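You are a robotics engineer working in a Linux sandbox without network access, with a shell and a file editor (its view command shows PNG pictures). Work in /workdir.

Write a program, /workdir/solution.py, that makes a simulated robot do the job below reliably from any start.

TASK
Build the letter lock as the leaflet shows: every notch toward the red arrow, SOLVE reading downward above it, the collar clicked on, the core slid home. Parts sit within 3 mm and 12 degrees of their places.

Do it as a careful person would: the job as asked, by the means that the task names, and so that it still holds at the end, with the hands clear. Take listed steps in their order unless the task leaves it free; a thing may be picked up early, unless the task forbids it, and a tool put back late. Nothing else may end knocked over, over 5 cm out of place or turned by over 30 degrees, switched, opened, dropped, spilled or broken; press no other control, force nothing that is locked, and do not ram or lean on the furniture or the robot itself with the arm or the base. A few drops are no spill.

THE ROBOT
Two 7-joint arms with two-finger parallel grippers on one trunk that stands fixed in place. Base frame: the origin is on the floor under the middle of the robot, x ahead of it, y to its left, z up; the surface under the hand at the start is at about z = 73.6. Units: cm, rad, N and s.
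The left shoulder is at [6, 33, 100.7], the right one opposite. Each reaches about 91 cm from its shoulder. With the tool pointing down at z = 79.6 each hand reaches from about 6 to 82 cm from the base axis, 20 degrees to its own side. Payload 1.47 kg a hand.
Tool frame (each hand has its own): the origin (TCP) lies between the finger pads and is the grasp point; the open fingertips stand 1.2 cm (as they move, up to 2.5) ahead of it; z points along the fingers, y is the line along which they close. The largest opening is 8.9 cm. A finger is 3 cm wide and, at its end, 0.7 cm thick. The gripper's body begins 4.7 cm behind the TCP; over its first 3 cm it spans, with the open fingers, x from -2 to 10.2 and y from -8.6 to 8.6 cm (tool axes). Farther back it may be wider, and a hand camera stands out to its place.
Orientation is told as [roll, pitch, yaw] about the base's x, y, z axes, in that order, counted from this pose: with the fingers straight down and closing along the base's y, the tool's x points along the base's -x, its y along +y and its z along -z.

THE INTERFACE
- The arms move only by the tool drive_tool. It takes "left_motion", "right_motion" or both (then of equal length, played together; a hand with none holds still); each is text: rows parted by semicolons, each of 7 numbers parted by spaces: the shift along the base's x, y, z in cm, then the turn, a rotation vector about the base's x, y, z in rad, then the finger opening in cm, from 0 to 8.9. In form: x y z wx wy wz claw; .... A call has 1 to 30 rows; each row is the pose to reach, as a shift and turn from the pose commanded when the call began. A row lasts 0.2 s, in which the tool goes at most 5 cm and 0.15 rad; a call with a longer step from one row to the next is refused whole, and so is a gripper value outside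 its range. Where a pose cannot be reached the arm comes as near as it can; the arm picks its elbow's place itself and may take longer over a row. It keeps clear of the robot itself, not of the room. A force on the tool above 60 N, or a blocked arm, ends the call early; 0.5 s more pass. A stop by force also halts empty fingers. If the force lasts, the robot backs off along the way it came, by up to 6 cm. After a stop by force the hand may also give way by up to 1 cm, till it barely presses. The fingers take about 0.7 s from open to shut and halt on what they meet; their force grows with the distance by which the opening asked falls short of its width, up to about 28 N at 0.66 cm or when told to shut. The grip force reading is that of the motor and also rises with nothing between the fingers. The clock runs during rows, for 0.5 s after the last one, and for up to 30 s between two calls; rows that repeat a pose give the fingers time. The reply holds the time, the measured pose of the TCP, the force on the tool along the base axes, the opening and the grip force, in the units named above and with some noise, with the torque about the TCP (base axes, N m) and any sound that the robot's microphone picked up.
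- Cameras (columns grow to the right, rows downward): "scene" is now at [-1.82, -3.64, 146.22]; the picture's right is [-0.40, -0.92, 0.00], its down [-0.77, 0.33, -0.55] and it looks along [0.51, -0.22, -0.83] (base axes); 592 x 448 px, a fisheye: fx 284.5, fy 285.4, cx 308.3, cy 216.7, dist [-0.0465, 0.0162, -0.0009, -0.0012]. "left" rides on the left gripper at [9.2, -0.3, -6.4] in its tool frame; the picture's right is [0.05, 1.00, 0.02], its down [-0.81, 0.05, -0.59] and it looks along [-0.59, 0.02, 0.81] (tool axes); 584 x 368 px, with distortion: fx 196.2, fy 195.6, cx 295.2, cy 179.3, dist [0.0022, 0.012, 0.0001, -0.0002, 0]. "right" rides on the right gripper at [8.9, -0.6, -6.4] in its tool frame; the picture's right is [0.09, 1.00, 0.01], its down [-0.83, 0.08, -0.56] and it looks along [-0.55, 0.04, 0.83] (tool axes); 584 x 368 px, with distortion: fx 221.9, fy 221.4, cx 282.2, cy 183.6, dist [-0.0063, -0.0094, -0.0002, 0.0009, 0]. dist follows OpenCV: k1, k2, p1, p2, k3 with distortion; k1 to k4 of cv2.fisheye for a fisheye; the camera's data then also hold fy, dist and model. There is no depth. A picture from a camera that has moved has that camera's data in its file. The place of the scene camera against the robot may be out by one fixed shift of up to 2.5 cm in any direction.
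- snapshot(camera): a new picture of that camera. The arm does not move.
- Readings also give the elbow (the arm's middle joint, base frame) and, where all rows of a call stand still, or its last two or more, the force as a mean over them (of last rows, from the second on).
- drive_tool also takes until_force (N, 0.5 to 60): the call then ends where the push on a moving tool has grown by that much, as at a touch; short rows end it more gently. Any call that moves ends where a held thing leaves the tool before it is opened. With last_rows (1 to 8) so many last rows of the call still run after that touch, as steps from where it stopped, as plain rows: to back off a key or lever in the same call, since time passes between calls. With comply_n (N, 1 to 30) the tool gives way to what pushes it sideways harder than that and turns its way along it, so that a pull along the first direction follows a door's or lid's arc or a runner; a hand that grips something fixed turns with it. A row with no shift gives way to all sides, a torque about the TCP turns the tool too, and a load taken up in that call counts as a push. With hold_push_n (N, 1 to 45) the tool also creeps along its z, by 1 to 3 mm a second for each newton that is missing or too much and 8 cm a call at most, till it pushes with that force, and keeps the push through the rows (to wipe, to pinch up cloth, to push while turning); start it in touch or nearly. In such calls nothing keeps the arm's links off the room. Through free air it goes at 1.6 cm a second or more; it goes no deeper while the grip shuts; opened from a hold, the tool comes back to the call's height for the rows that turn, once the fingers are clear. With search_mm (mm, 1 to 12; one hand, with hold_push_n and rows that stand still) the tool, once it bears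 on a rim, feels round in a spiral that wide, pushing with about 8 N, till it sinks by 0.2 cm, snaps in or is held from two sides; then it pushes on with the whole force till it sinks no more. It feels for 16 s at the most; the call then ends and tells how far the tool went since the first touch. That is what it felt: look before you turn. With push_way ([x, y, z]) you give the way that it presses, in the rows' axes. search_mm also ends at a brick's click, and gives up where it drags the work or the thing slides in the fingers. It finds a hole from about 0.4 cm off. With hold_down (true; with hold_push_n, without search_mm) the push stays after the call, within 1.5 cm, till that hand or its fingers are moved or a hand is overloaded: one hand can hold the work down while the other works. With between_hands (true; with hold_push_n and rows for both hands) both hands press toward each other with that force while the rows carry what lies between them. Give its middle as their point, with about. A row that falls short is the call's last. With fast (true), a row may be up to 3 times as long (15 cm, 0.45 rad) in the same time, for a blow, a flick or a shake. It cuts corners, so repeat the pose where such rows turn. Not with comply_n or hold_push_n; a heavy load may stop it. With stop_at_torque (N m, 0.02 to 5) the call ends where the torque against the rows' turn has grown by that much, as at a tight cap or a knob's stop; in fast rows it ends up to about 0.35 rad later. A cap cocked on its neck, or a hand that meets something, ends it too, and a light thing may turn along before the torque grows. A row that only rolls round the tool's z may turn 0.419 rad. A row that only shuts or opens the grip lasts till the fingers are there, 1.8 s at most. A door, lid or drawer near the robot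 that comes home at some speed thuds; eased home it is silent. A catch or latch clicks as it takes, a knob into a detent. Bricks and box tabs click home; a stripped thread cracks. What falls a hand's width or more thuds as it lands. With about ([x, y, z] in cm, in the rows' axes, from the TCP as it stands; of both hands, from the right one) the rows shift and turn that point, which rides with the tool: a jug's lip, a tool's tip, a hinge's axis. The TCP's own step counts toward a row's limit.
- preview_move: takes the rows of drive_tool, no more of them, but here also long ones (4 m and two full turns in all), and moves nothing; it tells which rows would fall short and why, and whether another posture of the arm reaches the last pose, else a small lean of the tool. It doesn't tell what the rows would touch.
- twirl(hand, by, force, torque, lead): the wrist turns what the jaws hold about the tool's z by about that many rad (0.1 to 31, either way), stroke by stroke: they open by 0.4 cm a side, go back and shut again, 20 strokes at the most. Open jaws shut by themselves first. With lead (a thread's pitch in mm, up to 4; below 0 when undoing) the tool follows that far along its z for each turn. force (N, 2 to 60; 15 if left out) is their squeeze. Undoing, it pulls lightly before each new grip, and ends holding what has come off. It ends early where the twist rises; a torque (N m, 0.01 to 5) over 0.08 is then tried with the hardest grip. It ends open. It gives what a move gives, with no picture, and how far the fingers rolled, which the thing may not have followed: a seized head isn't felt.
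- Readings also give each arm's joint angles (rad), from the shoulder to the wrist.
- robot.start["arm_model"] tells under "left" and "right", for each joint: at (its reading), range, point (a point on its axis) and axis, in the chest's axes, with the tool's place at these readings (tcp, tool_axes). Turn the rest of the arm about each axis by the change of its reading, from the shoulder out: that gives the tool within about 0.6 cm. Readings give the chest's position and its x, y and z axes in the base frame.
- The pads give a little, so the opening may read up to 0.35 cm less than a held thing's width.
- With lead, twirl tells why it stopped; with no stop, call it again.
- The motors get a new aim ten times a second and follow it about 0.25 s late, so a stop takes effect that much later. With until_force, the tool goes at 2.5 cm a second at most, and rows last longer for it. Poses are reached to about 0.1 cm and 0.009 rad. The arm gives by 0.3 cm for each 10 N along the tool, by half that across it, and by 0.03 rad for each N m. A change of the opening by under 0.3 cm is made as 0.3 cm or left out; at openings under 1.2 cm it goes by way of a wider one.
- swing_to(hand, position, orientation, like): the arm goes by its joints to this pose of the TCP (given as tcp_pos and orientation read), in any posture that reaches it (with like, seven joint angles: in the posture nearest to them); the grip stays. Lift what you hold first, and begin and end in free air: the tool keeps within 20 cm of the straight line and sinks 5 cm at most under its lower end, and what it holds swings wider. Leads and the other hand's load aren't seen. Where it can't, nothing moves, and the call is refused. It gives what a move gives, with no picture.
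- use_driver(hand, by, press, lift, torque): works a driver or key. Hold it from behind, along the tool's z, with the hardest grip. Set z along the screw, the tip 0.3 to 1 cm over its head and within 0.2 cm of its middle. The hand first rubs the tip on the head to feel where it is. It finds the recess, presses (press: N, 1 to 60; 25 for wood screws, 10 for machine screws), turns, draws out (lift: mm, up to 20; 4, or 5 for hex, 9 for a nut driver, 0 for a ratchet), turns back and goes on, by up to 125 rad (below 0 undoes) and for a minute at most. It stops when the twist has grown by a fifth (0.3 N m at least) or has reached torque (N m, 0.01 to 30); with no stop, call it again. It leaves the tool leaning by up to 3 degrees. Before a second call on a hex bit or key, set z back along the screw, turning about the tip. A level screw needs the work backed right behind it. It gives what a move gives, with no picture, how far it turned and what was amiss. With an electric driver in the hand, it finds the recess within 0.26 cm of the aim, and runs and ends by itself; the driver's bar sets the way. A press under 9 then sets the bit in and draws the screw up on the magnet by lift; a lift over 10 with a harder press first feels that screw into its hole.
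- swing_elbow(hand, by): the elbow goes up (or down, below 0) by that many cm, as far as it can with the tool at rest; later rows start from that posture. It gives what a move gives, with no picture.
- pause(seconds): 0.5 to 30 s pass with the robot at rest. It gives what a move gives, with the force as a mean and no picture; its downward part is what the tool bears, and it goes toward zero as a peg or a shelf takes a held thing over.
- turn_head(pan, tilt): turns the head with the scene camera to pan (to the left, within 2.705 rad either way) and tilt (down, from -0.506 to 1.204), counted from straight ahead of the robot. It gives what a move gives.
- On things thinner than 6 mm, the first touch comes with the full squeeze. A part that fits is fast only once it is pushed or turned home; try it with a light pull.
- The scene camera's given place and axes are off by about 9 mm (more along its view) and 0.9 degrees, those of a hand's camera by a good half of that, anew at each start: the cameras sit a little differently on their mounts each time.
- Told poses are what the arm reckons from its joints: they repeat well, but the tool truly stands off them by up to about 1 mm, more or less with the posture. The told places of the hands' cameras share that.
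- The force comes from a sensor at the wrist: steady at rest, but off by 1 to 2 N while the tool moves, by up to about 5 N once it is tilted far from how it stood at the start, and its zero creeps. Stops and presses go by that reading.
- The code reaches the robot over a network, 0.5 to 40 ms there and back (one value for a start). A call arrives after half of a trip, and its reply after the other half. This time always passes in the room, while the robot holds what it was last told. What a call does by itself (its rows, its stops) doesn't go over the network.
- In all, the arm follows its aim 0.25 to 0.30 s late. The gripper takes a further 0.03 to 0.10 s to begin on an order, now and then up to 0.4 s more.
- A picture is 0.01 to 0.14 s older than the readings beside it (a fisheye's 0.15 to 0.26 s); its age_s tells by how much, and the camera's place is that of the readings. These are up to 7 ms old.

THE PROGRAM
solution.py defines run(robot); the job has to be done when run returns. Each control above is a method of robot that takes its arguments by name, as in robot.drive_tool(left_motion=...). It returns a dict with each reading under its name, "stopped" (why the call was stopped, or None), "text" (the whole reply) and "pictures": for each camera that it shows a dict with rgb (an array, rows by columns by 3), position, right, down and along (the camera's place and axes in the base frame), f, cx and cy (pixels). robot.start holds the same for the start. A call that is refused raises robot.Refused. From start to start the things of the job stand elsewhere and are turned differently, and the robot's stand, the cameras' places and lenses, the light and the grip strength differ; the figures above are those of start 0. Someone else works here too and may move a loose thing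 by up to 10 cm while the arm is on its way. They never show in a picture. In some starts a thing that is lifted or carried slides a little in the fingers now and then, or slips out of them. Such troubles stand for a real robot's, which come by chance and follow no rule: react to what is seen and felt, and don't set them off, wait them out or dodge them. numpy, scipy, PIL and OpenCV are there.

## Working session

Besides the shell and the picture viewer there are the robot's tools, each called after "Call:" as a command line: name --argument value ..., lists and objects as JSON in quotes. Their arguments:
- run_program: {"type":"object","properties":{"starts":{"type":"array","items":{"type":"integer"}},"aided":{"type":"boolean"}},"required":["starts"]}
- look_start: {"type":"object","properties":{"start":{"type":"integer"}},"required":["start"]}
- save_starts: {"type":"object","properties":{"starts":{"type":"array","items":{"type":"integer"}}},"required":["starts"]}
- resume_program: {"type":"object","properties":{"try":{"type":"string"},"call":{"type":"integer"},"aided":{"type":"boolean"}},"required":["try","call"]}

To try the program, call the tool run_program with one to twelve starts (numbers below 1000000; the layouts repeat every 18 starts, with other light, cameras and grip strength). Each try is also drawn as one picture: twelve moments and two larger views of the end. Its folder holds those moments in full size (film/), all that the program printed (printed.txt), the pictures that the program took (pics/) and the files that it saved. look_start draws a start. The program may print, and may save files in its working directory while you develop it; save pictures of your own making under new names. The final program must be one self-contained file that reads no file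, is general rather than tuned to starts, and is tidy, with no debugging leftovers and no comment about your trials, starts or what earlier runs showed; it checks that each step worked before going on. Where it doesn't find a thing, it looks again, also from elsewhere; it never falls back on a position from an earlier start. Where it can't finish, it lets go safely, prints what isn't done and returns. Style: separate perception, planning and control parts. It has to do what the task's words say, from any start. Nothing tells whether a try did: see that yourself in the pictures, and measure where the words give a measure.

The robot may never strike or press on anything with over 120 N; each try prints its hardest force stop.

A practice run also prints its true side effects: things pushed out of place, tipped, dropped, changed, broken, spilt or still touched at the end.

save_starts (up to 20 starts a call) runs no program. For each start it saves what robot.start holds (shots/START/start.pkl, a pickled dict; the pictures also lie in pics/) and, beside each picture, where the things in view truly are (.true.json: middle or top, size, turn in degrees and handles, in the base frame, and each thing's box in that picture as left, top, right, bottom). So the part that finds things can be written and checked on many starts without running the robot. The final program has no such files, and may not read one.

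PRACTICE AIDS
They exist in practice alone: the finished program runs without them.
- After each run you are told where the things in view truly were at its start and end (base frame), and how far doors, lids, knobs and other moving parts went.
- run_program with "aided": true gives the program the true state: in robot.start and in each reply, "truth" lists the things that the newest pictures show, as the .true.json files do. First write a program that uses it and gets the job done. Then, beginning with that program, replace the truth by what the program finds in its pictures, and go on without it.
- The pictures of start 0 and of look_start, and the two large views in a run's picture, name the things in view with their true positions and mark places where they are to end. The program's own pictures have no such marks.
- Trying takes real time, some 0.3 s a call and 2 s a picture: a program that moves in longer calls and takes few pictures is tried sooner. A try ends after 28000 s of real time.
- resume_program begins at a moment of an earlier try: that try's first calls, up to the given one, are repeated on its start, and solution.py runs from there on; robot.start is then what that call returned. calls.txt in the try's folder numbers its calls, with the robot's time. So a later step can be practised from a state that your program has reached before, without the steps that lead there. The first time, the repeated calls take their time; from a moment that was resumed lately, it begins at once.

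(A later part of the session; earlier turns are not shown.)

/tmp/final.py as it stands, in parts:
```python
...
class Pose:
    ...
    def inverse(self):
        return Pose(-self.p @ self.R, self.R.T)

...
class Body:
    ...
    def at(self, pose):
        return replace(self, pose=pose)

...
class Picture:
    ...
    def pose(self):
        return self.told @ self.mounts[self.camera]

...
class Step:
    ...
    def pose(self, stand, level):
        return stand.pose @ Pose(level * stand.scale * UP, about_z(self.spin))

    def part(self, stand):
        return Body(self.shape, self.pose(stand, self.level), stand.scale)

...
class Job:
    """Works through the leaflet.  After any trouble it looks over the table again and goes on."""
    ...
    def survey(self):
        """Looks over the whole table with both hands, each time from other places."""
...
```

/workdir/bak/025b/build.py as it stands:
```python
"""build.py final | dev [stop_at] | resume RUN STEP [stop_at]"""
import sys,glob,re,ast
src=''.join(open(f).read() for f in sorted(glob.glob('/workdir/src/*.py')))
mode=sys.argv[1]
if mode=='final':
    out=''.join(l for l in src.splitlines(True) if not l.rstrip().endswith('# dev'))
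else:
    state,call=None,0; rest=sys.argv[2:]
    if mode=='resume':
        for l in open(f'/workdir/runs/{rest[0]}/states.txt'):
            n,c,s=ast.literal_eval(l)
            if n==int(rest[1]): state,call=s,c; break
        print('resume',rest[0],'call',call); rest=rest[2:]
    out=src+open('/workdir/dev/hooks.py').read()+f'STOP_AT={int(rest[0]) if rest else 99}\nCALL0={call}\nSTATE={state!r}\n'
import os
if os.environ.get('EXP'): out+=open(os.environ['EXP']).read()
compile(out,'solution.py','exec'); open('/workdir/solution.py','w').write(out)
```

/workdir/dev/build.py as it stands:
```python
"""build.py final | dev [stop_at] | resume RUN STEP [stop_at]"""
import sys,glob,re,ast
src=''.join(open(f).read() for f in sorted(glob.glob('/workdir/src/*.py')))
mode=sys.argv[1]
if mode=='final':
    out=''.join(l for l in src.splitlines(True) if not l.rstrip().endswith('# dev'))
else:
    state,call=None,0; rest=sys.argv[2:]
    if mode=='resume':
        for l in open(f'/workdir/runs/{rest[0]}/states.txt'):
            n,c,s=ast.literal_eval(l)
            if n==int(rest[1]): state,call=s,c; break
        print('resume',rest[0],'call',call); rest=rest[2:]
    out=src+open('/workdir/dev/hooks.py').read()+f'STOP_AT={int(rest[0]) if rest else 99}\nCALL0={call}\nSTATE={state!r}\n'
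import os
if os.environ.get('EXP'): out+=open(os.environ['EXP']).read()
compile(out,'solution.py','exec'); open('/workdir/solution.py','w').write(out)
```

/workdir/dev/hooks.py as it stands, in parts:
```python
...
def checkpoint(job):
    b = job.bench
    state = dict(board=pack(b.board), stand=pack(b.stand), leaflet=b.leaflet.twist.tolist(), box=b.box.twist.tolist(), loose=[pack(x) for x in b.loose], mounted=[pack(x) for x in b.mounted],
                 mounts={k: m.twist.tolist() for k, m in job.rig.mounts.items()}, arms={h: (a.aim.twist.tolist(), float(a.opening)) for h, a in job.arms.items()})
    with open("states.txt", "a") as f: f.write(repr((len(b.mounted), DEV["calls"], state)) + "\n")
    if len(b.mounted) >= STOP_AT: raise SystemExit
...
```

```bash
cd /workdir && sed -i 's/\btrials\b/found/g' src/25_plan_view.py && grep -n "trials" src/*; python3 dev/build.py final && cp solution.py /tmp/final.py && python3 dev/lint.py; sed -n 624,638p solution.py; cp -r src solution.py bak/028/; md5sum solution.py
```

```text
unused def run
UNDEFINED self top
def find_stand(pictures, board):
    """The stand, roughly: the one large patch on the board that is not green."""
    view = PlanView(pictures, board.pose.raised(1.5), BOARD_HALF * board.scale + 1, 2)
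    stencil = patch_stencil((-6, 6, -6, 6), (-8.5, 8.5, -8.5, 8.5))
    pose = view.scan(-view.blend(greenness), stencil, np.radians(np.arange(0, 90, 4)))[0][1]
    stand = Body(STAND, pose.raised(-1.5), board.scale)
    found = []
    for quarter in range(4):
        turned = stand.at(stand.pose.spun(quarter * np.pi / 2))
        fits = [(search(turned, [picture], play(1.3, 1.0, 0.01, 0.12)), picture)
                for picture in nearest(pictures, stand, 4)]
        found.append((sum(support(body, [picture]) for body, picture in fits), fits[0][0]))
    pose = best_first(found)[0][1].pose
    return stand.at(Pose([*pose.p[:2], board.pose.p[2]], about_z(pose.yaw)))

e4490ab2d66a772a75e03dbf1809f167  solution.py
```

Call:
run_program --starts '[300,301,302,303,304,305]'

```text
start 300: the program ran to its end; ended at 796 s after 546 calls; force stops 0; side effects: none; picture: runs/033_start300/film.png
truly, at the start (base frame, cm): lock stand middle [41.1, -15.2, 81.8], turned -14.0 degrees; spacer ring middle [29.9, -52.4, 74.9], turned 108.0 degrees; brass tumbler middle [40.8, 7.4, 75.1], turned 124.0 degrees; letter ring middle [32.7, -35.8, 75.1], turned 132.0 degrees; spacer ring middle [64.4, -18.2, 74.9], turned 166.0 degrees; brass tumbler middle [42.9, 15.7, 75.1], turned -103.0 degrees; letter ring middle [38.8, -45.2, 75.1], turned 132.0 degrees; spacer ring middle [54.6, 20.7, 74.9], turned 101.0 degrees; brass tumbler middle [44.1, 25.1, 74.7], turned 132.0 degrees; letter ring middle [43.2, -35.8, 75.1], turned 40.0 degrees; spacer ring middle [51.5, -19.8, 74.9], turned 114.0 degrees; brass tumbler middle [52.4, -4.5, 75.1], turned 132.0 degrees; letter ring middle [49.9, -52.4, 75.1], turned -80.0 degrees; spacer ring middle [71.2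, 13.2, 74.9], turned -149.0 degrees; brass tumbler middle [65.7, -2.5, 75.1], turned 99.0 degrees; letter ring middle [60.3, -40.7, 75.1], turned -58.0 degrees
truly, at the end (base frame, cm): lock stand middle [41.1, -15.2, 81.8], turned -14.0 degrees; spacer ring middle [41.2, -15.2, 80.2], turned -14.0 degrees; letter ring middle [41.1, -15.1, 87.1], turned 107.0 degrees; spacer ring middle [41.1, -15.2, 82.2], turned -13.0 degrees; letter ring middle [41.1, -15.2, 79.2], turned -74.0 degrees; spacer ring middle [41.1, -15.2, 84.2], turned -13.0 degrees; letter ring middle [41.1, -15.2, 81.2], turned 45.0 degrees; spacer ring middle [41.1, -15.1, 78.3], turned -13.0 degrees; letter ring middle [41.2, -15.2, 83.2], turned -133.0 degrees; spacer ring middle [41.1, -15.2, 86.1], turned -14.0 degrees; letter ring middle [41.2, -15.2, 85.1], turned 166.0 degrees; toothed core middle [41.1, -15.3, 84.4], turned -14.0 degrees; lock collar middle [41.1, -15.2, 88.4], turned -14.0 degrees
The lock is built.

start 301: the program ran to its end; ended at 1216 s after 767 calls; force stops 0; side effects: none; picture: runs/033_start301/film.png
truly, at the start (base frame, cm): lock stand middle [52.1, 12.5, 83.0], turned -83.0 degrees; spacer ring middle [35.5, 24.1, 76.1], turned -157.0 degrees; brass tumbler middle [52.9, 30.9, 76.3], turned 160.0 degrees; letter ring middle [41.5, -5.3, 76.3], turned 61.0 degrees; spacer ring middle [64.0, 37.5, 76.1], turned 51.0 degrees; brass tumbler middle [40.6, 50.8, 76.3], turned 52.0 degrees; letter ring middle [46.6, -14.9, 76.3], turned 158.0 degrees; spacer ring middle [47.9, 25.4, 76.1], turned -155.0 degrees; brass tumbler middle [51.8, 49.4, 76.3], turned -130.0 degrees; letter ring middle [66.1, -13.8, 76.3], turned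 5.0 degrees; spacer ring middle [50.3, -25.3, 76.1], turned 73.0 degrees; brass tumbler middle [52.0, 42.3, 76.3], turned -83.0 degrees; letter ring middle [60.2, -23.4, 76.3], turned 66.0 degrees; spacer ring middle [63.8, 31.0, 76.1], turned 153.0 degrees; brass tumbler middle [59.7, 47.2, 76.3], turned -114.0 degrees; letter ring middle [63.2, -6.1, 76.3], turned -65.0 degrees
truly, at the end (base frame, cm): lock stand middle [52.1, 12.5, 83.0], turned -83.0 degrees; spacer ring middle [52.1, 12.4, 81.5], turned -85.0 degrees; letter ring middle [52.2, 12.4, 80.5], turned -145.0 degrees; spacer ring middle [52.2, 12.5, 85.4], turned -83.0 degrees; letter ring middle [52.2, 12.5, 84.4], turned 156.0 degrees; spacer ring middle [52.1, 12.5, 79.5], turned -84.0 degrees; letter ring middle [52.1, 12.6, 88.4], turned 36.0 degrees; spacer ring middle [52.2, 12.5, 87.4], turned -84.0 degrees; letter ring middle [52.2, 12.5, 86.4], turned 96.0 degrees; spacer ring middle [52.2, 12.5, 83.4], turned -84.0 degrees; letter ring middle [52.2, 12.4, 82.4], turned -24.0 degrees; toothed core middle [52.0, 12.4, 85.6], turned -84.0 degrees; lock collar middle [52.1, 12.5, 89.7], turned -84.0 degrees
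tumbler 1: the tumbler is not between the fingers
tumbler 5: the tumbler is not between the fingers
core: the core is not between the fingers
The lock is built.

start 302: the program ran to its end; ended at 950 s after 603 calls; force stops 0; side effects: none; picture: runs/033_start302/film.png
truly, at the start (base frame, cm): lock stand middle [43.3, -3.3, 83.5], turned -84.0 degrees; spacer ring middle [56.4, 12.8, 76.6], turned 17.0 degrees; brass tumbler middle [46.5, 25.9, 76.8], turned 80.0 degrees; letter ring middle [37.4, -21.4, 76.8], turned 171.0 degrees; spacer ring middle [32.9, -44.0, 76.6], turned 30.0 degrees; brass tumbler middle [51.7, 22.9, 76.8], turned -5.0 degrees; letter ring middle [37.2, -30.4, 76.8], turned -150.0 degrees; spacer ring middle [43.7, 15.6, 76.6], turned 103.0 degrees; brass tumbler middle [44.9, 7.4, 76.8], turned 163.0 degrees; letter ring middle [53.4, -22.3, 76.8], turned 95.0 degrees; spacer ring middle [66.8, 28.4, 76.6], turned -159.0 degrees; brass tumbler middle [60.6, 36.3, 76.1], turned 65.0 degrees; letter ring middle [62.1, -29.2, 76.8], turned 164.0 degrees; spacer ring middle [76.5, 15.0, 76.4], turned -103.0 degrees; brass tumbler middle [72.9, 8.7, 76.8], turned -60.0 degrees; letter ring middle [50.6, -43.8, 76.8], turned 158.0 degrees
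truly, at the end (base frame, cm): lock stand middle [43.3, -3.3, 83.5], turned -84.0 degrees; spacer ring middle [43.3, -3.3, 80.0], turned -84.0 degrees; letter ring middle [43.4, -3.3, 80.9], turned -145.0 degrees; spacer ring middle [43.3, -3.3, 83.9], turned -85.0 degrees; letter ring middle [43.3, -3.2, 82.9], turned -24.0 degrees; spacer ring middle [43.3, -3.3, 81.9], turned -85.0 degrees; letter ring middle [43.3, -3.3, 84.9], turned 155.0 degrees; spacer ring middle [43.3, -3.4, 85.9], turned -85.0 degrees; letter ring middle [43.4, -3.4, 88.8], turned 36.0 degrees; spacer ring middle [43.3, -3.3, 87.8], turned -84.0 degrees; brass tumbler middle [43.3, -3.4, 88.8], turned -85.0 degrees; letter ring middle [43.4, -3.3, 86.8], turned 97.0 degrees; toothed core middle [43.2, -3.3, 86.1], turned -85.0 degrees; lock collar middle [43.3, -3.3, 90.1], turned -85.0 degrees
tumbler 2: the tumbler is no longer where it was
The lock is built.

start 303: the program ran to its end; ended at 914 s after 587 calls; force stops 0; side effects: none; picture: runs/033_start303/film.png
truly, at the start (base frame, cm): lock stand middle [45.4, -9.3, 83.0], turned -54.0 degrees; spacer ring middle [60.0, -5.5, 76.4], turned 63.0 degrees; brass tumbler middle [30.8, 10.7, 76.6], turned 17.0 degrees; letter ring middle [45.0, -25.7, 76.6], turned 64.0 degrees; spacer ring middle [36.3, 22.7, 76.4], turned -144.0 degrees; brass tumbler middle [43.9, 16.3, 76.6], turned -29.0 degrees; letter ring middle [49.7, -38.5, 76.6], turned 55.0 degrees; spacer ring middle [67.2, -11.2, 76.4], turned -74.0 degrees; brass tumbler middle [54.6, 15.6, 76.6], turned -93.0 degrees; letter ring middle [69.8, -28.1, 76.6], turned 120.0 degrees; spacer ring middle [64.3, 20.4, 75.1], turned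 12.0 degrees; brass tumbler middle [55.6, 26.4, 76.6], turned -13.0 degrees; letter ring middle [64.1, -33.6, 76.6], turned 74.0 degrees; spacer ring middle [49.3, 8.1, 76.4], turned -30.0 degrees; brass tumbler middle [45.4, 26.5, 76.6], turned -163.0 degrees; letter ring middle [62.2, -24.7, 76.6], turned -89.0 degrees
truly, at the end (base frame, cm): lock stand middle [45.4, -9.3, 83.0], turned -54.0 degrees; spacer ring middle [45.4, -9.3, 83.4], turned -53.0 degrees; letter ring middle [45.4, -9.3, 80.6], turned -113.0 degrees; spacer ring middle [45.4, -9.3, 81.5], turned -53.0 degrees; letter ring middle [45.3, -9.2, 82.5], turned 5.0 degrees; spacer ring middle [45.4, -9.3, 87.2], turned -54.0 degrees; letter ring middle [45.4, -9.4, 88.1], turned 66.0 degrees; spacer ring middle [45.4, -9.3, 85.3], turned -53.0 degrees; letter ring middle [45.5, -9.3, 86.2], turned 126.0 degrees; spacer ring middle [45.4, -9.3, 79.6], turned -53.0 degrees; letter ring middle [45.4, -9.3, 84.4], turned -174.0 degrees; toothed core middle [45.3, -9.4, 85.5], turned -54.0 degrees; lock collar middle [45.4, -9.3, 89.4], turned -53.0 degrees; orange t-shirt middle [59.4, 48.2, 79.6], its own corners (two of the hem, then the upper outer ends) [[54.2, 44.4, 75.3], [58.6, 49.3, 75.3], [69.4, 49.8, 75.2], [63.4, 43.3, 75.2]], the middle of its top edge [63.2, 47.7, 80.8], 15% lying open; t-shirt box middle [60.1, 49.0, 77.8], turned -166.0 degrees
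The lock is built.

start 304: the program ran to its end; ended at 956 s after 613 calls; force stops 0; side effects: none; picture: runs/033_start304/film.png
truly, at the start (base frame, cm): lock stand middle [42.1, 1.3, 83.3], turned 106.0 degrees; spacer ring middle [31.5, 24.6, 76.3], turned -113.0 degrees; brass tumbler middle [34.7, 38.3, 76.8], turned 155.0 degrees; letter ring middle [51.9, -32.5, 76.8], turned -67.0 degrees; spacer ring middle [28.3, -1.0, 76.3], turned 44.0 degrees; brass tumbler middle [40.2, 16.8, 76.8], turned 174.0 degrees; letter ring middle [39.5, -31.9, 76.8], turned -133.0 degrees; spacer ring middle [29.1, -24.8, 76.6], turned 83.0 degrees; brass tumbler middle [51.9, 19.8, 76.8], turned -24.0 degrees; letter ring middle [38.0, -17.0, 76.8], turned -178.0 degrees; spacer ring middle [70.3, 27.4, 75.3], turned -172.0 degrees; brass tumbler middle [53.8, 0.3, 76.8], turned 178.0 degrees; letter ring middle [32.4, -34.0, 76.8], turned -35.0 degrees; spacer ring middle [40.3, 29.2, 76.6], turned -53.0 degrees; brass tumbler middle [48.1, 45.6, 75.5], turned 170.0 degrees; letter ring middle [54.1, -19.4, 76.8], turned -159.0 degrees
truly, at the end (base frame, cm): lock stand middle [42.1, 1.3, 83.3], turned 106.0 degrees; spacer ring middle [42.1, 1.3, 87.6], turned 106.0 degrees; letter ring middle [42.2, 1.3, 82.8], turned 166.0 degrees; spacer ring middle [42.2, 1.3, 81.8], turned 105.0 degrees; letter ring middle [42.1, 1.4, 84.7], turned -14.0 degrees; spacer ring middle [42.2, 1.3, 85.6], turned 107.0 degrees; letter ring middle [42.1, 1.3, 80.8], turned 46.0 degrees; spacer ring middle [42.1, 1.3, 83.7], turned 105.0 degrees; letter ring middle [42.2, 1.3, 88.5], turned -135.0 degrees; spacer ring middle [42.1, 1.3, 79.9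], turned 106.0 degrees; brass tumbler middle [42.2, 1.3, 88.5], turned 105.0 degrees; letter ring middle [42.1, 1.3, 86.6], turned -74.0 degrees; toothed core middle [42.2, 1.3, 85.8], turned 107.0 degrees; lock collar middle [42.1, 1.3, 89.8], turned 106.0 degrees
spacer 4: the spacer is no longer where it was
The lock is built.

start 305: the program ran to its end; ended at 886 s after 568 calls; force stops 0; side effects: none; picture: runs/033_start305/film.png
truly, at the start (base frame, cm): lock stand middle [63.5, -5.7, 83.0], turned -83.0 degrees; spacer ring middle [36.1, -9.3, 75.9], turned -94.0 degrees; brass tumbler middle [39.2, 27.4, 76.2], turned -149.0 degrees; letter ring middle [55.3, -22.1, 76.2], turned -152.0 degrees; spacer ring middle [40.4, 0.0, 76.0], turned 155.0 degrees; brass tumbler middle [48.4, 19.6, 76.2], turned 50.0 degrees; letter ring middle [38.1, -40.8, 76.2], turned 70.0 degrees; spacer ring middle [45.7, 8.4, 76.0], turned -91.0 degrees; brass tumbler middle [57.8, 36.0, 76.2], turned 62.0 degrees; letter ring middle [42.4, -30.8, 76.2], turned 79.0 degrees; spacer ring middle [38.0, 19.4, 76.0], turned -92.0 degrees; brass tumbler middle [38.6, 38.9, 75.9], turned -176.0 degrees; letter ring middle [48.6, -39.9, 76.2], turned 118.0 degrees; spacer ring middle [60.9, 11.9, 76.0], turned 38.0 degrees; brass tumbler middle [67.1, 23.6, 76.2], turned -50.0 degrees; letter ring middle [64.9, -28.6, 76.2], turned -55.0 degrees
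truly, at the end (base frame, cm): lock stand middle [63.5, -5.7, 83.0], turned -83.0 degrees; letter ring middle [63.6, -5.7, 86.4], turned 97.0 degrees; letter ring middle [63.6, -5.6, 82.4], turned -23.0 degrees; brass tumbler middle [63.5, -5.7, 86.4], turned -83.0 degrees; letter ring middle [63.6, -5.6, 84.4], turned 158.0 degrees; spacer ring middle [63.6, -5.7, 85.4], turned -83.0 degrees; brass tumbler middle [63.6, -5.6, 88.4], turned -84.0 degrees; letter ring middle [63.6, -5.6, 80.4], turned -143.0 degrees; spacer ring middle [63.6, -5.6, 87.4], turned -82.0 degrees; letter ring middle [63.6, -5.6, 88.4], turned 36.0 degrees; toothed core middle [63.4, -5.7, 85.6], turned -84.0 degrees; lock collar middle [63.5, -5.7, 89.8], turned -84.0 degrees
The lock is built.
```

View /workdir/runs/033_start301/film.png

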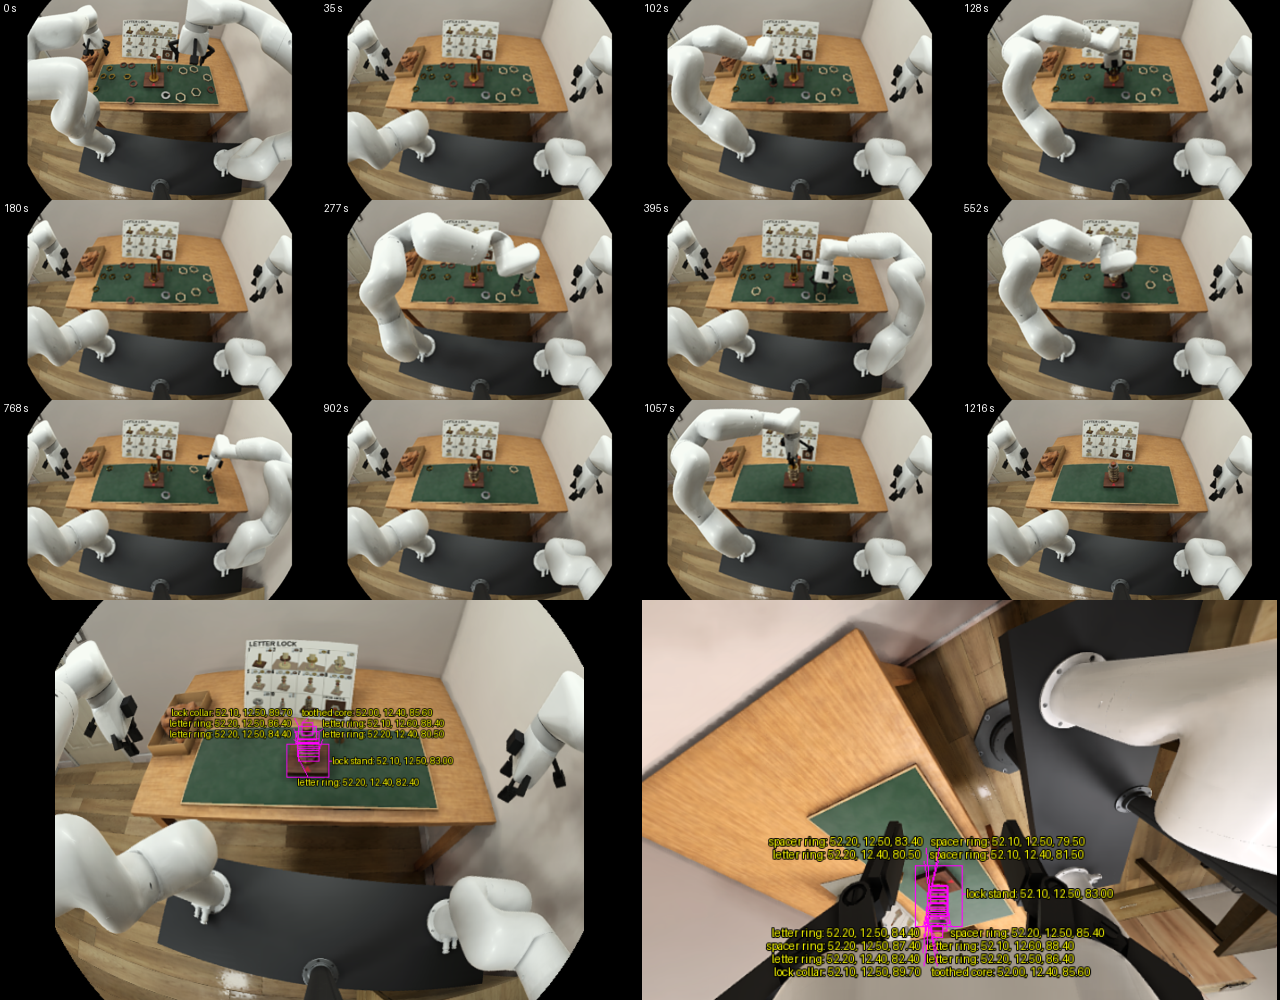

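Call:
run_program --starts '[306,307,308,309,310,311]'

```text
start 306: the program ran to its end; ended at 906 s after 602 calls; force stops 0; side effects: none; picture: runs/034_start306/film.png
truly, at the start (base frame, cm): lock stand middle [43.2, -21.5, 82.1], turned 170.0 degrees; spacer ring middle [36.8, 12.6, 75.0], turned 93.0 degrees; brass tumbler middle [46.2, 26.8, 75.1], turned 75.0 degrees; letter ring middle [37.0, -37.5, 75.6], turned 137.0 degrees; spacer ring middle [45.8, 13.5, 75.4], turned 126.0 degrees; brass tumbler middle [42.8, 22.0, 75.6], turned -101.0 degrees; letter ring middle [39.4, -53.3, 75.6], turned 53.0 degrees; spacer ring middle [26.5, -49.9, 75.4], turned 115.0 degrees; brass tumbler middle [54.0, 12.4, 75.6], turned 162.0 degrees; letter ring middle [39.2, -44.4, 75.6], turned 162.0 degrees; spacer ring middle [54.7, -1.6, 75.4], turned 174.0 degrees; brass tumbler middle [39.5, -0.2, 75.6], turned 8.0 degrees; letter ring middle [46.7, -46.1, 75.6], turned -84.0 degrees; spacer ring middle [64.5, 8.4, 75.4], turned -164.0 degrees; brass tumbler middle [70.0, 18.0, 75.6], turned -96.0 degrees; letter ring middle [52.5, -38.6, 75.6], turned -73.0 degrees
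truly, at the end (base frame, cm): lock stand middle [43.2, -21.5, 82.1], turned 170.0 degrees; spacer ring middle [43.2, -21.5, 78.7], turned 169.0 degrees; brass tumbler middle [43.2, -21.5, 85.4], turned 170.0 degrees; letter ring middle [43.2, -21.4, 87.4], turned -70.0 degrees; spacer ring middle [43.2, -21.5, 84.5], turned 170.0 degrees; brass tumbler middle [43.2, -21.5, 83.5], turned 169.0 degrees; letter ring middle [43.3, -21.4, 79.6], turned 109.0 degrees; spacer ring middle [43.2, -21.5, 82.5], turned 169.0 degrees; letter ring middle [43.2, -21.5, 81.6], turned -130.0 degrees; spacer ring middle [43.2, -21.5, 80.6], turned 169.0 degrees; letter ring middle [43.2, -21.5, 83.5], turned 50.0 degrees; spacer ring middle [43.2, -21.5, 86.4], turned 170.0 degrees; brass tumbler middle [43.2, -21.5, 87.4], turned 170.0 degrees; letter ring middle [43.2, -21.4, 85.4], turned -10.0 degrees; toothed core middle [43.2, -21.4, 84.7], turned 170.0 degrees; lock collar middle [43.2, -21.5, 88.7], turned 169.0 degrees
tumbler 2: the tumbler is no longer where it was
The lock is built.

start 307: the program ran to its end; ended at 830 s after 551 calls; force stops 0; side effects: none; picture: runs/034_start307/film.png
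truly, at the start (base frame, cm): lock stand middle [47.5, 6.6, 82.7], turned -94.0 degrees; spacer ring middle [61.9, 33.4, 76.0], turned -132.0 degrees; brass tumbler middle [35.7, 48.5, 74.8], turned 28.0 degrees; letter ring middle [33.4, -12.0, 76.1], turned -15.0 degrees; spacer ring middle [35.1, -1.4, 76.0], turned 143.0 degrees; brass tumbler middle [45.3, 23.6, 76.2], turned -156.0 degrees; letter ring middle [42.5, -30.5, 76.1], turned -84.0 degrees; spacer ring middle [33.0, 7.3, 76.0], turned -62.0 degrees; brass tumbler middle [32.3, 23.3, 76.2], turned -27.0 degrees; letter ring middle [49.0, -10.4, 76.1], turned 79.0 degrees; spacer ring middle [63.0, 5.5, 76.0], turned 18.0 degrees; brass tumbler middle [56.0, 43.9, 76.2], turned 20.0 degrees; letter ring middle [50.6, -24.9, 76.1], turned -11.0 degrees; spacer ring middle [36.6, 18.8, 76.0], turned -38.0 degrees; brass tumbler middle [44.8, 44.0, 76.2], turned -14.0 degrees; letter ring middle [58.0, -15.0, 76.1], turned -2.0 degrees
truly, at the end (base frame, cm): lock stand middle [47.5, 6.6, 82.7], turned -94.0 degrees; spacer ring middle [47.5, 6.6, 85.0], turned -95.0 degrees; letter ring middle [47.6, 6.6, 84.0], turned 145.0 degrees; spacer ring middle [47.5, 6.6, 83.1], turned -94.0 degrees; letter ring middle [47.5, 6.6, 82.1], turned -34.0 degrees; spacer ring middle [47.5, 6.6, 79.2], turned -92.0 degrees; letter ring middle [47.6, 6.7, 86.0], turned 86.0 degrees; spacer ring middle [47.5, 6.6, 86.9], turned -94.0 degrees; letter ring middle [47.4, 6.6, 80.2], turned -154.0 degrees; spacer ring middle [47.5, 6.7, 81.2], turned -94.0 degrees; letter ring middle [47.5, 6.6, 87.9], turned 26.0 degrees; toothed core middle [47.3, 6.6, 85.2], turned -95.0 degrees; lock collar middle [47.5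, 6.6, 89.2], turned -94.0 degrees
The lock is built.

start 308: the program ran to its end; ended at 908 s after 609 calls; force stops 0; side effects: none; picture: runs/034_start308/film.png
truly, at the start (base frame, cm): lock stand middle [45.5, 1.4, 83.3], turned -5.0 degrees; spacer ring middle [45.6, 17.2, 76.7], turned 95.0 degrees; brass tumbler middle [43.7, 26.5, 76.9], turned 86.0 degrees; letter ring middle [38.7, -13.7, 76.9], turned 74.0 degrees; spacer ring middle [66.5, -0.5, 76.7], turned 21.0 degrees; brass tumbler middle [67.1, 29.0, 76.9], turned 180.0 degrees; letter ring middle [47.1, -36.9, 76.9], turned 101.0 degrees; spacer ring middle [46.1, -11.4, 76.7], turned -23.0 degrees; brass tumbler middle [50.7, 39.2, 76.9], turned 67.0 degrees; letter ring middle [51.3, -29.2, 76.9], turned -164.0 degrees; spacer ring middle [73.1, 20.7, 76.7], turned -13.0 degrees; brass tumbler middle [60.6, 41.9, 75.6], turned -90.0 degrees; letter ring middle [65.3, -20.4, 76.9], turned -50.0 degrees; spacer ring middle [35.6, -29.6, 76.7], turned 165.0 degrees; brass tumbler middle [59.8, 20.3, 76.9], turned 148.0 degrees; letter ring middle [64.9, -28.7, 76.9], turned 45.0 degrees
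truly, at the end (base frame, cm): lock stand middle [45.5, 1.4, 83.3], turned -5.0 degrees; spacer ring middle [45.5, 1.4, 79.9], turned -4.0 degrees; letter ring middle [45.5, 1.4, 84.7], turned -126.0 degrees; spacer ring middle [45.5, 1.4, 87.5], turned -4.0 degrees; letter ring middle [45.5, 1.5, 80.9], turned -65.0 degrees; spacer ring middle [45.5, 1.4, 81.8], turned -5.0 degrees; letter ring middle [45.5, 1.4, 82.8], turned 56.0 degrees; spacer ring middle [45.5, 1.4, 85.6], turned -4.0 degrees; letter ring middle [45.5, 1.4, 88.4], turned 115.0 degrees; spacer ring middle [45.5, 1.3, 83.7], turned -4.0 degrees; letter ring middle [45.6, 1.4, 86.5], turned 174.0 degrees; toothed core middle [45.5, 1.3, 85.8], turned -6.0 degrees; lock collar middle [45.5, 1.4, 89.7], turned -5.0 degrees
core: the core is not between the fingers
The lock is built.

start 309: the program ran to its end; ended at 976 s after 624 calls; force stops 0; side effects: none; picture: runs/034_start309/film.png
truly, at the start (base frame, cm): lock stand middle [43.9, -4.4, 82.6], turned -176.0 degrees; spacer ring middle [27.9, 9.3, 76.0], turned 176.0 degrees; brass tumbler middle [31.7, 33.9, 76.2], turned -157.0 degrees; letter ring middle [28.2, -22.9, 76.2], turned -77.0 degrees; spacer ring middle [32.3, 21.6, 76.0], turned -11.0 degrees; brass tumbler middle [24.9, 18.3, 75.9], turned 56.0 degrees; letter ring middle [53.6, -37.3, 76.2], turned 36.0 degrees; spacer ring middle [53.6, 17.9, 76.0], turned 84.0 degrees; brass tumbler middle [39.5, 17.9, 76.2], turned 130.0 degrees; letter ring middle [40.3, -20.1, 76.2], turned -72.0 degrees; spacer ring middle [28.9, 0.7, 76.0], turned 125.0 degrees; brass tumbler middle [60.1, 25.2, 75.6], turned -65.0 degrees; letter ring middle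 [42.3, -39.2, 76.2], turned 27.0 degrees; spacer ring middle [27.4, -38.3, 76.0], turned 15.0 degrees; brass tumbler middle [39.3, 35.0, 76.2], turned -144.0 degrees; letter ring middle [53.0, -24.2, 76.2], turned -133.0 degrees
truly, at the end (base frame, cm): lock stand middle [44.0, -4.4, 82.6], turned -176.0 degrees; spacer ring middle [43.9, -4.3, 79.2], turned -177.0 degrees; letter ring middle [44.0, -4.3, 87.6], turned -57.0 degrees; spacer ring middle [44.0, -4.4, 84.8], turned -176.0 degrees; letter ring middle [43.9, -4.3, 82.0], turned -118.0 degrees; spacer ring middle [44.0, -4.4, 83.0], turned -176.0 degrees; letter ring middle [44.0, -4.3, 83.9], turned 65.0 degrees; spacer ring middle [44.0, -4.3, 81.1], turned -177.0 degrees; brass tumbler middle [43.9, -4.4, 87.7], turned -177.0 degrees; letter ring middle [44.0, -4.3, 80.2], turned 125.0 degrees; spacer ring middle [43.9, -4.4, 86.7], turned -176.0 degrees; letter ring middle [44.0, -4.3, 85.8], turned 4.0 degrees; toothed core middle [44.0, -4.2, 85.0], turned -177.0 degrees; lock collar middle [44.0, -4.4, 88.9], turned -176.0 degrees; orange t-shirt middle [62.1, 49.7, 79.4], its own corners (two of the hem, then the upper outer ends) [[56.1, 47.2, 75.0], [61.6, 50.9, 74.9], [72.2, 48.6, 74.9], [63.1, 44.7, 74.9]], the middle of its top edge [65.4, 48.4, 80.8], 15% lying open
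tumbler 2: the tumbler is not between the fingers
The lock is built.

start 310: the program ran to its end; ended at 1257 s after 785 calls; force stops 0; side effects: none; picture: runs/034_start310/film.png
truly, at the start (base frame, cm): lock stand middle [31.7, -2.0, 82.3], turned 15.0 degrees; spacer ring middle [54.6, 13.0, 75.7], turned 125.0 degrees; brass tumbler middle [32.5, 24.3, 75.9], turned 114.0 degrees; letter ring middle [44.6, -15.2, 75.9], turned 58.0 degrees; spacer ring middle [40.6, 25.4, 75.7], turned 34.0 degrees; brass tumbler middle [33.3, 39.1, 75.5], turned 79.0 degrees; letter ring middle [30.6, -28.4, 75.9], turned -49.0 degrees; spacer ring middle [43.0, 31.6, 75.7], turned 83.0 degrees; brass tumbler middle [57.2, 22.0, 75.9], turned -16.0 degrees; letter ring middle [56.0, -20.8, 75.9], turned 137.0 degrees; spacer ring middle [46.6, 0.5, 75.7], turned -164.0 degrees; brass tumbler middle [53.4, 31.8, 75.9], turned 123.0 degrees; letter ring middle [50.4, -29.1, 75.9], turned -106.0 degrees; spacer ring middle [28.4, -39.7, 75.7], turned -179.0 degrees; brass tumbler middle [42.9, 39.9, 74.6], turned 168.0 degrees; letter ring middle [42.4, -40.1, 75.9], turned 75.0 degrees
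truly, at the end (base frame, cm): lock stand middle [31.8, -2.0, 82.3], turned 15.0 degrees; letter ring middle [31.9, -2.0, 87.5], turned 135.0 degrees; letter ring middle [31.9, -2.1, 81.8], turned 74.0 degrees; letter ring middle [31.8, -1.9, 85.6], turned -166.0 degrees; spacer ring middle [31.8, -2.0, 84.7], turned 15.0 degrees; letter ring middle [31.9, -2.0, 83.7], turned -105.0 degrees; spacer ring middle [31.8, -2.0, 86.6], turned 15.0 degrees; letter ring middle [31.7, -2.0, 79.9], turned -46.0 degrees; toothed core middle [31.8, -2.1, 84.8], turned 14.0 degrees; lock collar middle [31.8, -2.0, 88.8], turned 14.0 degrees
tumbler 1: the tumbler is not between the fingers
tumbler 2: the tumbler is not between the fingers
tumbler 5: there is no free way for the right hand
tumbler 5: there is no free way for the right hand
The lock is built.

start 311: the program ran to its end; ended at 797 s after 542 calls; force stops 0; side effects: none; picture: runs/034_start311/film.png
truly, at the start (base frame, cm): lock stand middle [53.4, -18.5, 82.5], turned -63.0 degrees; spacer ring middle [37.6, 3.1, 75.7], turned -164.0 degrees; brass tumbler middle [34.0, 17.2, 75.9], turned -91.0 degrees; letter ring middle [49.6, -36.7, 75.9], turned 141.0 degrees; spacer ring middle [50.2, 2.9, 75.7], turned 175.0 degrees; brass tumbler middle [45.3, 16.5, 75.9], turned 175.0 degrees; letter ring middle [66.8, -49.9, 75.9], turned -108.0 degrees; spacer ring middle [45.3, -5.3, 75.7], turned -140.0 degrees; brass tumbler middle [65.5, 17.3, 75.9], turned 61.0 degrees; letter ring middle [56.2, -44.2, 75.9], turned -62.0 degrees; spacer ring middle [59.6, -0.2, 75.7], turned -79.0 degrees; brass tumbler middle [59.4, 8.4, 75.9], turned 120.0 degrees; letter ring middle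 [70.2, -39.1, 75.9], turned -16.0 degrees; spacer ring middle [42.8, 23.3, 75.7], turned 36.0 degrees; brass tumbler middle [53.6, 13.2, 75.9], turned 33.0 degrees; letter ring middle [72.6, -32.0, 75.9], turned 141.0 degrees
truly, at the end (base frame, cm): lock stand middle [53.5, -18.5, 82.5], turned -63.0 degrees; spacer ring middle [53.5, -18.5, 81.0], turned -66.0 degrees; letter ring middle [53.5, -18.5, 80.0], turned -123.0 degrees; spacer ring middle [53.5, -18.5, 83.0], turned -62.0 degrees; letter ring middle [53.6, -18.5, 83.9], turned 178.0 degrees; spacer ring middle [53.4, -18.5, 79.0], turned -64.0 degrees; brass tumbler middle [53.5, -18.5, 87.9], turned -62.0 degrees; letter ring middle [53.4, -18.6, 82.0], turned -3.0 degrees; spacer ring middle [53.5, -18.5, 84.9], turned -63.0 degrees; letter ring middle [53.5, -18.4, 85.9], turned 117.0 degrees; spacer ring middle [53.5, -18.6, 86.9], turned -63.0 degrees; letter ring middle [53.6, -18.5, 87.9], turned 58.0 degrees; toothed core middle [53.4, -18.6, 85.1], turned -65.0 degrees; lock collar middle [53.5, -18.5, 89.2], turned -63.0 degrees; orange t-shirt middle [64.7, 41.3, 78.6], its own corners (two of the hem, then the upper outer ends) [[59.1, 37.8, 74.5], [63.6, 42.6, 74.4], [74.4, 42.7, 74.4], [68.0, 36.8, 74.4]], the middle of its top edge [70.1, 40.9, 78.6], 16% lying open
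The lock is built.
```

```bash
cd /workdir; ls runs/034_start310; ls runs/034_start310/pics | wc -l; ls runs/034_start310/pics | grep png | tr '\n' ' ' | cut -c1-600; for r in 033_start301 034_start308 034_start309 034_start310; do echo; echo $r; awk '{c=substr($4,1,2); if(c=="sw")c="W"; else if(c=="dr")c="d"; else if(c=="pa")c=""; else if(c=="sn")c="*"; if($1%50==0)printf("[%d]",$1); printf("%s",c)}' runs/$r/calls.txt; done; echo; grep -h "not between" runs/0{15,16,19,24,25,30,31}_*/log.txt | awk '{print $3,$4}' | sort | uniq -c
```

```text
calls.txt
film
film.png
pics
printed.txt
solution.py
342
000_left.png 000_right.png 000_scene.png 008_scene.png 011_left.png 015_left.png 018_left.png 022_left.png 026_left.png 029_left.png 033_left.png 036_right.png 040_right.png 043_right.png 047_right.png 051_right.png 054_right.png 058_right.png 065_left.png 076_left.png 079_left.png 086_left.png 091_left.png 098_left.png 111_left.png 114_left.png 118_left.png 121_left.png 125_left.png 128_left.png 132_left.png 135_right.png 138_right.png 141_right.png 145_right.png 148_right.png 151_right.png 155_right.png 161_left.png 171_left.png 174_left.png 181_left.png 185_left.png 193_right.png 200_right.

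033_start301
WWWW*W*W*W*W*W*W*W*W*W*W*W*W*W*W*d[50]Wd*ddddddW*d*dddd*dd*ddWd*dddddddWW*W*W*W[100]*W*W*W*W*W*W*W*W*W*W*dWd*ddddddW*d*d[150]ddd*dd*ddWd*ddddd*ddddddddd*ddddddWd*ddddd*[200]dWd*ddddddWWd*ddddd*dW*dd*ddd*dd*ddWWd*ddd[250]dddW*d*dddd*dd*ddWd*ddddddW*d*dddd*dd*ddW[300]d*ddddd*dW*d*ddd*ddd*ddWd*ddddddW*d*dddd[350]*dd*ddWd*ddddddW*d*dddd*dd*ddWd*ddddd*dW*[400]d*ddd*dd*ddWd*ddddddW*d*dddd*dd*ddWd*dddd[450]ddW*d*dddd*dd*ddWWd*ddWd*ddddd*dW*d*ddd*[500]dd*ddWd*ddddddW*d*dddd*dd*ddWWd*dddddddWW*[550]W*W*W*W*W*W*W*W*W*W*W*W*W*dWd*dddddd[600]W*d*dddd*dd*ddWWd*ddddd*dW*d*ddd*dd*ddWW[650]d*ddddddW*d*ddd*dd*dddddddddddWd*ddddddWW*W[700]*W*W*W*W*W*W*W*W*W*W*W*W*dWd*ddddddW[750]*d*ddddd*dd*W
034_start308
WWWW*W*W*W*W*W*W*W*W*W*W*W*W*W*W*d[50]Wd*ddddddW*d*dddd*dd*ddWd*ddddddW*d*dddd*[100]dd*ddWWd*ddddd*dWd*dd*ddd*ddd*ddWd*ddddddW[150]*d*dddd*dd*ddWWd*ddddddW*d*dddd*dd*ddWWd[200]*ddddd*dWd*d*ddd*dd*ddWd*ddddddW*d*dddd*d[250]d*ddWWd*ddddddW*d*dddd*dd*ddWWd*ddddd*dW*[300]d*ddd*dd*ddWWd*ddddddW*d*dddd*dd*ddWd*ddd[350]dddW*d*dddd*dd*ddWWd*ddWd*ddddd*dW*d*ddd[400]*dd*ddWWd*ddddddW*d*dddd*dd*ddWd*ddddddW*d[450]*dddd*dd*ddWWd*ddddd*dW*d*ddd*dd*ddWWd*d[500]dddddW*d*ddd*dd*ddddddWWd*ddddddWWW*W*W*W[550]*W*W*W*W*W*W*W*W*W*W*dWd*ddddddW*d*dd[600]ddd*dd*W
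034_start309
WWWW*W*W*W*W*W*W*W*W*W*W*W*W*W*W*d[50]Wd*ddddddW*d*dddd*dd*ddWWd*ddddddW*d*dddd[100]*dd*ddWWd*ddddd*dW*dd*ddd*dd*ddWd*ddddddW[150]*d*dddd*dd*ddWWd*ddddddWWW*W*W*W*W*W*W*[200]W*W*W*W*W*W*W*dWd*ddddddW*d*dddd*dd*dd[250]WWd*ddddd*dWd*d*ddd*dd*ddWWd*ddddddW*d*dd[300]dd*dd*ddWWd*ddddddW*d*dddd*dd*ddWd*ddddd*[350]dW*d*ddd*dd*ddWWd*ddddddW*d*dddd*dd*ddWd[400]*ddddddW*d*dddd*dd*ddWWd*ddddd*dW*d*ddd*d[450]d*ddWd*ddddddW*d*dddd*dd*ddWWd*ddddddddddd[500]*ddddddWd*ddddddW*d*dddd*dd*ddWd*ddddd*dW*[550]d*ddd*dd*ddWd*ddddddW*d*ddd*dd*ddddddWWd*[600]ddddddW*d*ddddd*dd*W
034_start310
WWWW*W*W*W*W*W*W*W*W*W*W*W*W*W*W*d[50]Wd*ddddddW*d*dddd*dd*ddWd*dddddddWW*W*W*W[100]*W*W*W*W*W*W*W*W*W*W*dWd*ddddddW*d*d[150]ddd*dd*ddWWd*ddWd*ddddd*dW*dd*ddd*ddd*ddW[200]Wd*ddddddW*d*dddd*dd*ddWd*ddddddWWW*W*W*W[250]*W*W*W*W*W*W*W*W*W*W*dWd*ddddddW*d*d[300]ddd*dd*ddWWd*ddWd*ddddd*dW*d*ddd*dd*ddWWd[350]*ddddddW*d*dddd*dd*ddWd*ddddddW*d*dddd*dd[400]*ddWWd*ddddd*dW*d*ddd*dd*ddWWd*ddddddW*d[450]*dddd*dd*ddWd*ddddddW*d*dddd*dd*ddWWd*dddd[500]d*dW*d*ddd*dd*ddWd*ddddddW*d*dddd*dd*ddW[550]W*W*W*W*W*W*W*W*W*W*W*W*W*W*dW*W*W[600]*W*W*W*W*W*W*W*W*W*W*W*dWd*ddddddWd*[650]ddddddWd*ddddddW*d*dddd*dd*ddWWd*ddWd*ddddd[700]*dW*d*ddd*dd*ddWWd*ddddddW*d*ddd*dd*dddd[750]ddddddddWd*ddddddW*d*ddddd*dd*W
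      3 collar the
      3 ring E
      1 ring S
      2 ring V
      2 spacer 1
      1 tumbler 1
      3 tumbler 2
      1 tumbler 3
      2 tumbler 4
      3 tumbler 5
```

```bash
cd /workdir && sed -n 545,552p runs/034_start310/calls.txt && cat > dev/exp_state.py <<'E'

def run(robot):
    job = Job(robot)
    job.survey()
    b = job.bench
    b.mounted = [s.part(b.stand).at(b.stand.pose.inverse() @ s.part(b.stand).pose) for s in job.steps[:13]]
    checkpoint(job)
    print([(p.shape.name, p.pose.p.round(1), round(p.pose.tilt,2)) for p in b.loose])
E
EXP=dev/exp_state.py python3 dev/build.py dev
```

```text
545 858.2 s pause
546 858.2 s snapshot
547 859.6 s drive_tool
548 869.1 s drive_tool
549 873.3 s swing_to
550 875.5 s swing_to
551 876.5 s pause
552 876.5 s snapshot
```

Call:
resume_program --try "034_start310" --call 549 --aided true

```text
start 310: the program ran to its end; ended at 930 s after 48 calls; force stops 0; side effects: none; picture: runs/035_start310/film.png
truly, at the start (base frame, cm): lock stand middle [31.7, -2.0, 82.3], turned 15.0 degrees; spacer ring middle [54.6, 13.0, 75.7], turned 125.0 degrees; brass tumbler middle [32.5, 24.3, 75.9], turned 114.0 degrees; letter ring middle [44.6, -15.2, 75.9], turned 58.0 degrees; spacer ring middle [40.6, 25.4, 75.7], turned 34.0 degrees; brass tumbler middle [33.3, 39.1, 75.5], turned 79.0 degrees; letter ring middle [30.6, -28.4, 75.9], turned -49.0 degrees; spacer ring middle [43.0, 31.6, 75.7], turned 83.0 degrees; brass tumbler middle [57.2, 22.0, 75.9], turned -16.0 degrees; letter ring middle [56.0, -20.8, 75.9], turned 137.0 degrees; spacer ring middle [46.6, 0.5, 75.7], turned -164.0 degrees; brass tumbler middle [53.4, 31.8, 75.9], turned 123.0 degrees; letter ring middle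 [50.4, -29.1, 75.9], turned -106.0 degrees; spacer ring middle [28.4, -39.7, 75.7], turned -179.0 degrees; brass tumbler middle [42.9, 39.9, 74.6], turned 168.0 degrees; letter ring middle [42.4, -40.1, 75.9], turned 75.0 degrees
truly, at the end (base frame, cm): lock stand middle [31.8, -2.0, 82.3], turned 15.0 degrees; spacer ring middle [31.7, -2.0, 82.8], turned 15.0 degrees; letter ring middle [44.6, -15.2, 75.9], turned 58.0 degrees; letter ring middle [31.8, -2.1, 81.8], turned 74.0 degrees; spacer ring middle [31.8, -1.9, 79.0], turned 18.0 degrees; letter ring middle [31.8, -1.9, 85.6], turned -166.0 degrees; spacer ring middle [31.8, -2.0, 84.7], turned 15.0 degrees; letter ring middle [31.9, -1.9, 83.7], turned -105.0 degrees; spacer ring middle [31.8, -2.0, 86.6], turned 15.0 degrees; brass tumbler middle [42.9, 39.9, 74.6], turned 168.0 degrees; letter ring middle [31.7, -2.0, 79.9], turned -46.0 degrees; toothed core middle [60.1, 0.1, 81.6], turned 78.0 degrees; lock collar middle [60.5, 29.0, 75.9], turned -161.0 degrees
[('core', array([60. ,  0.1, 75.5]), np.float64(0.0)), ('letter ring', array([ 44.6, -15.2,  75.5]), np.float64(0.0)), ('collar', array([60.5, 29. , 75.5]), np.float64(0.0)), ('tumbler', array([42.9, 39.9, 74.1]), np.float64(0.0))]
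```

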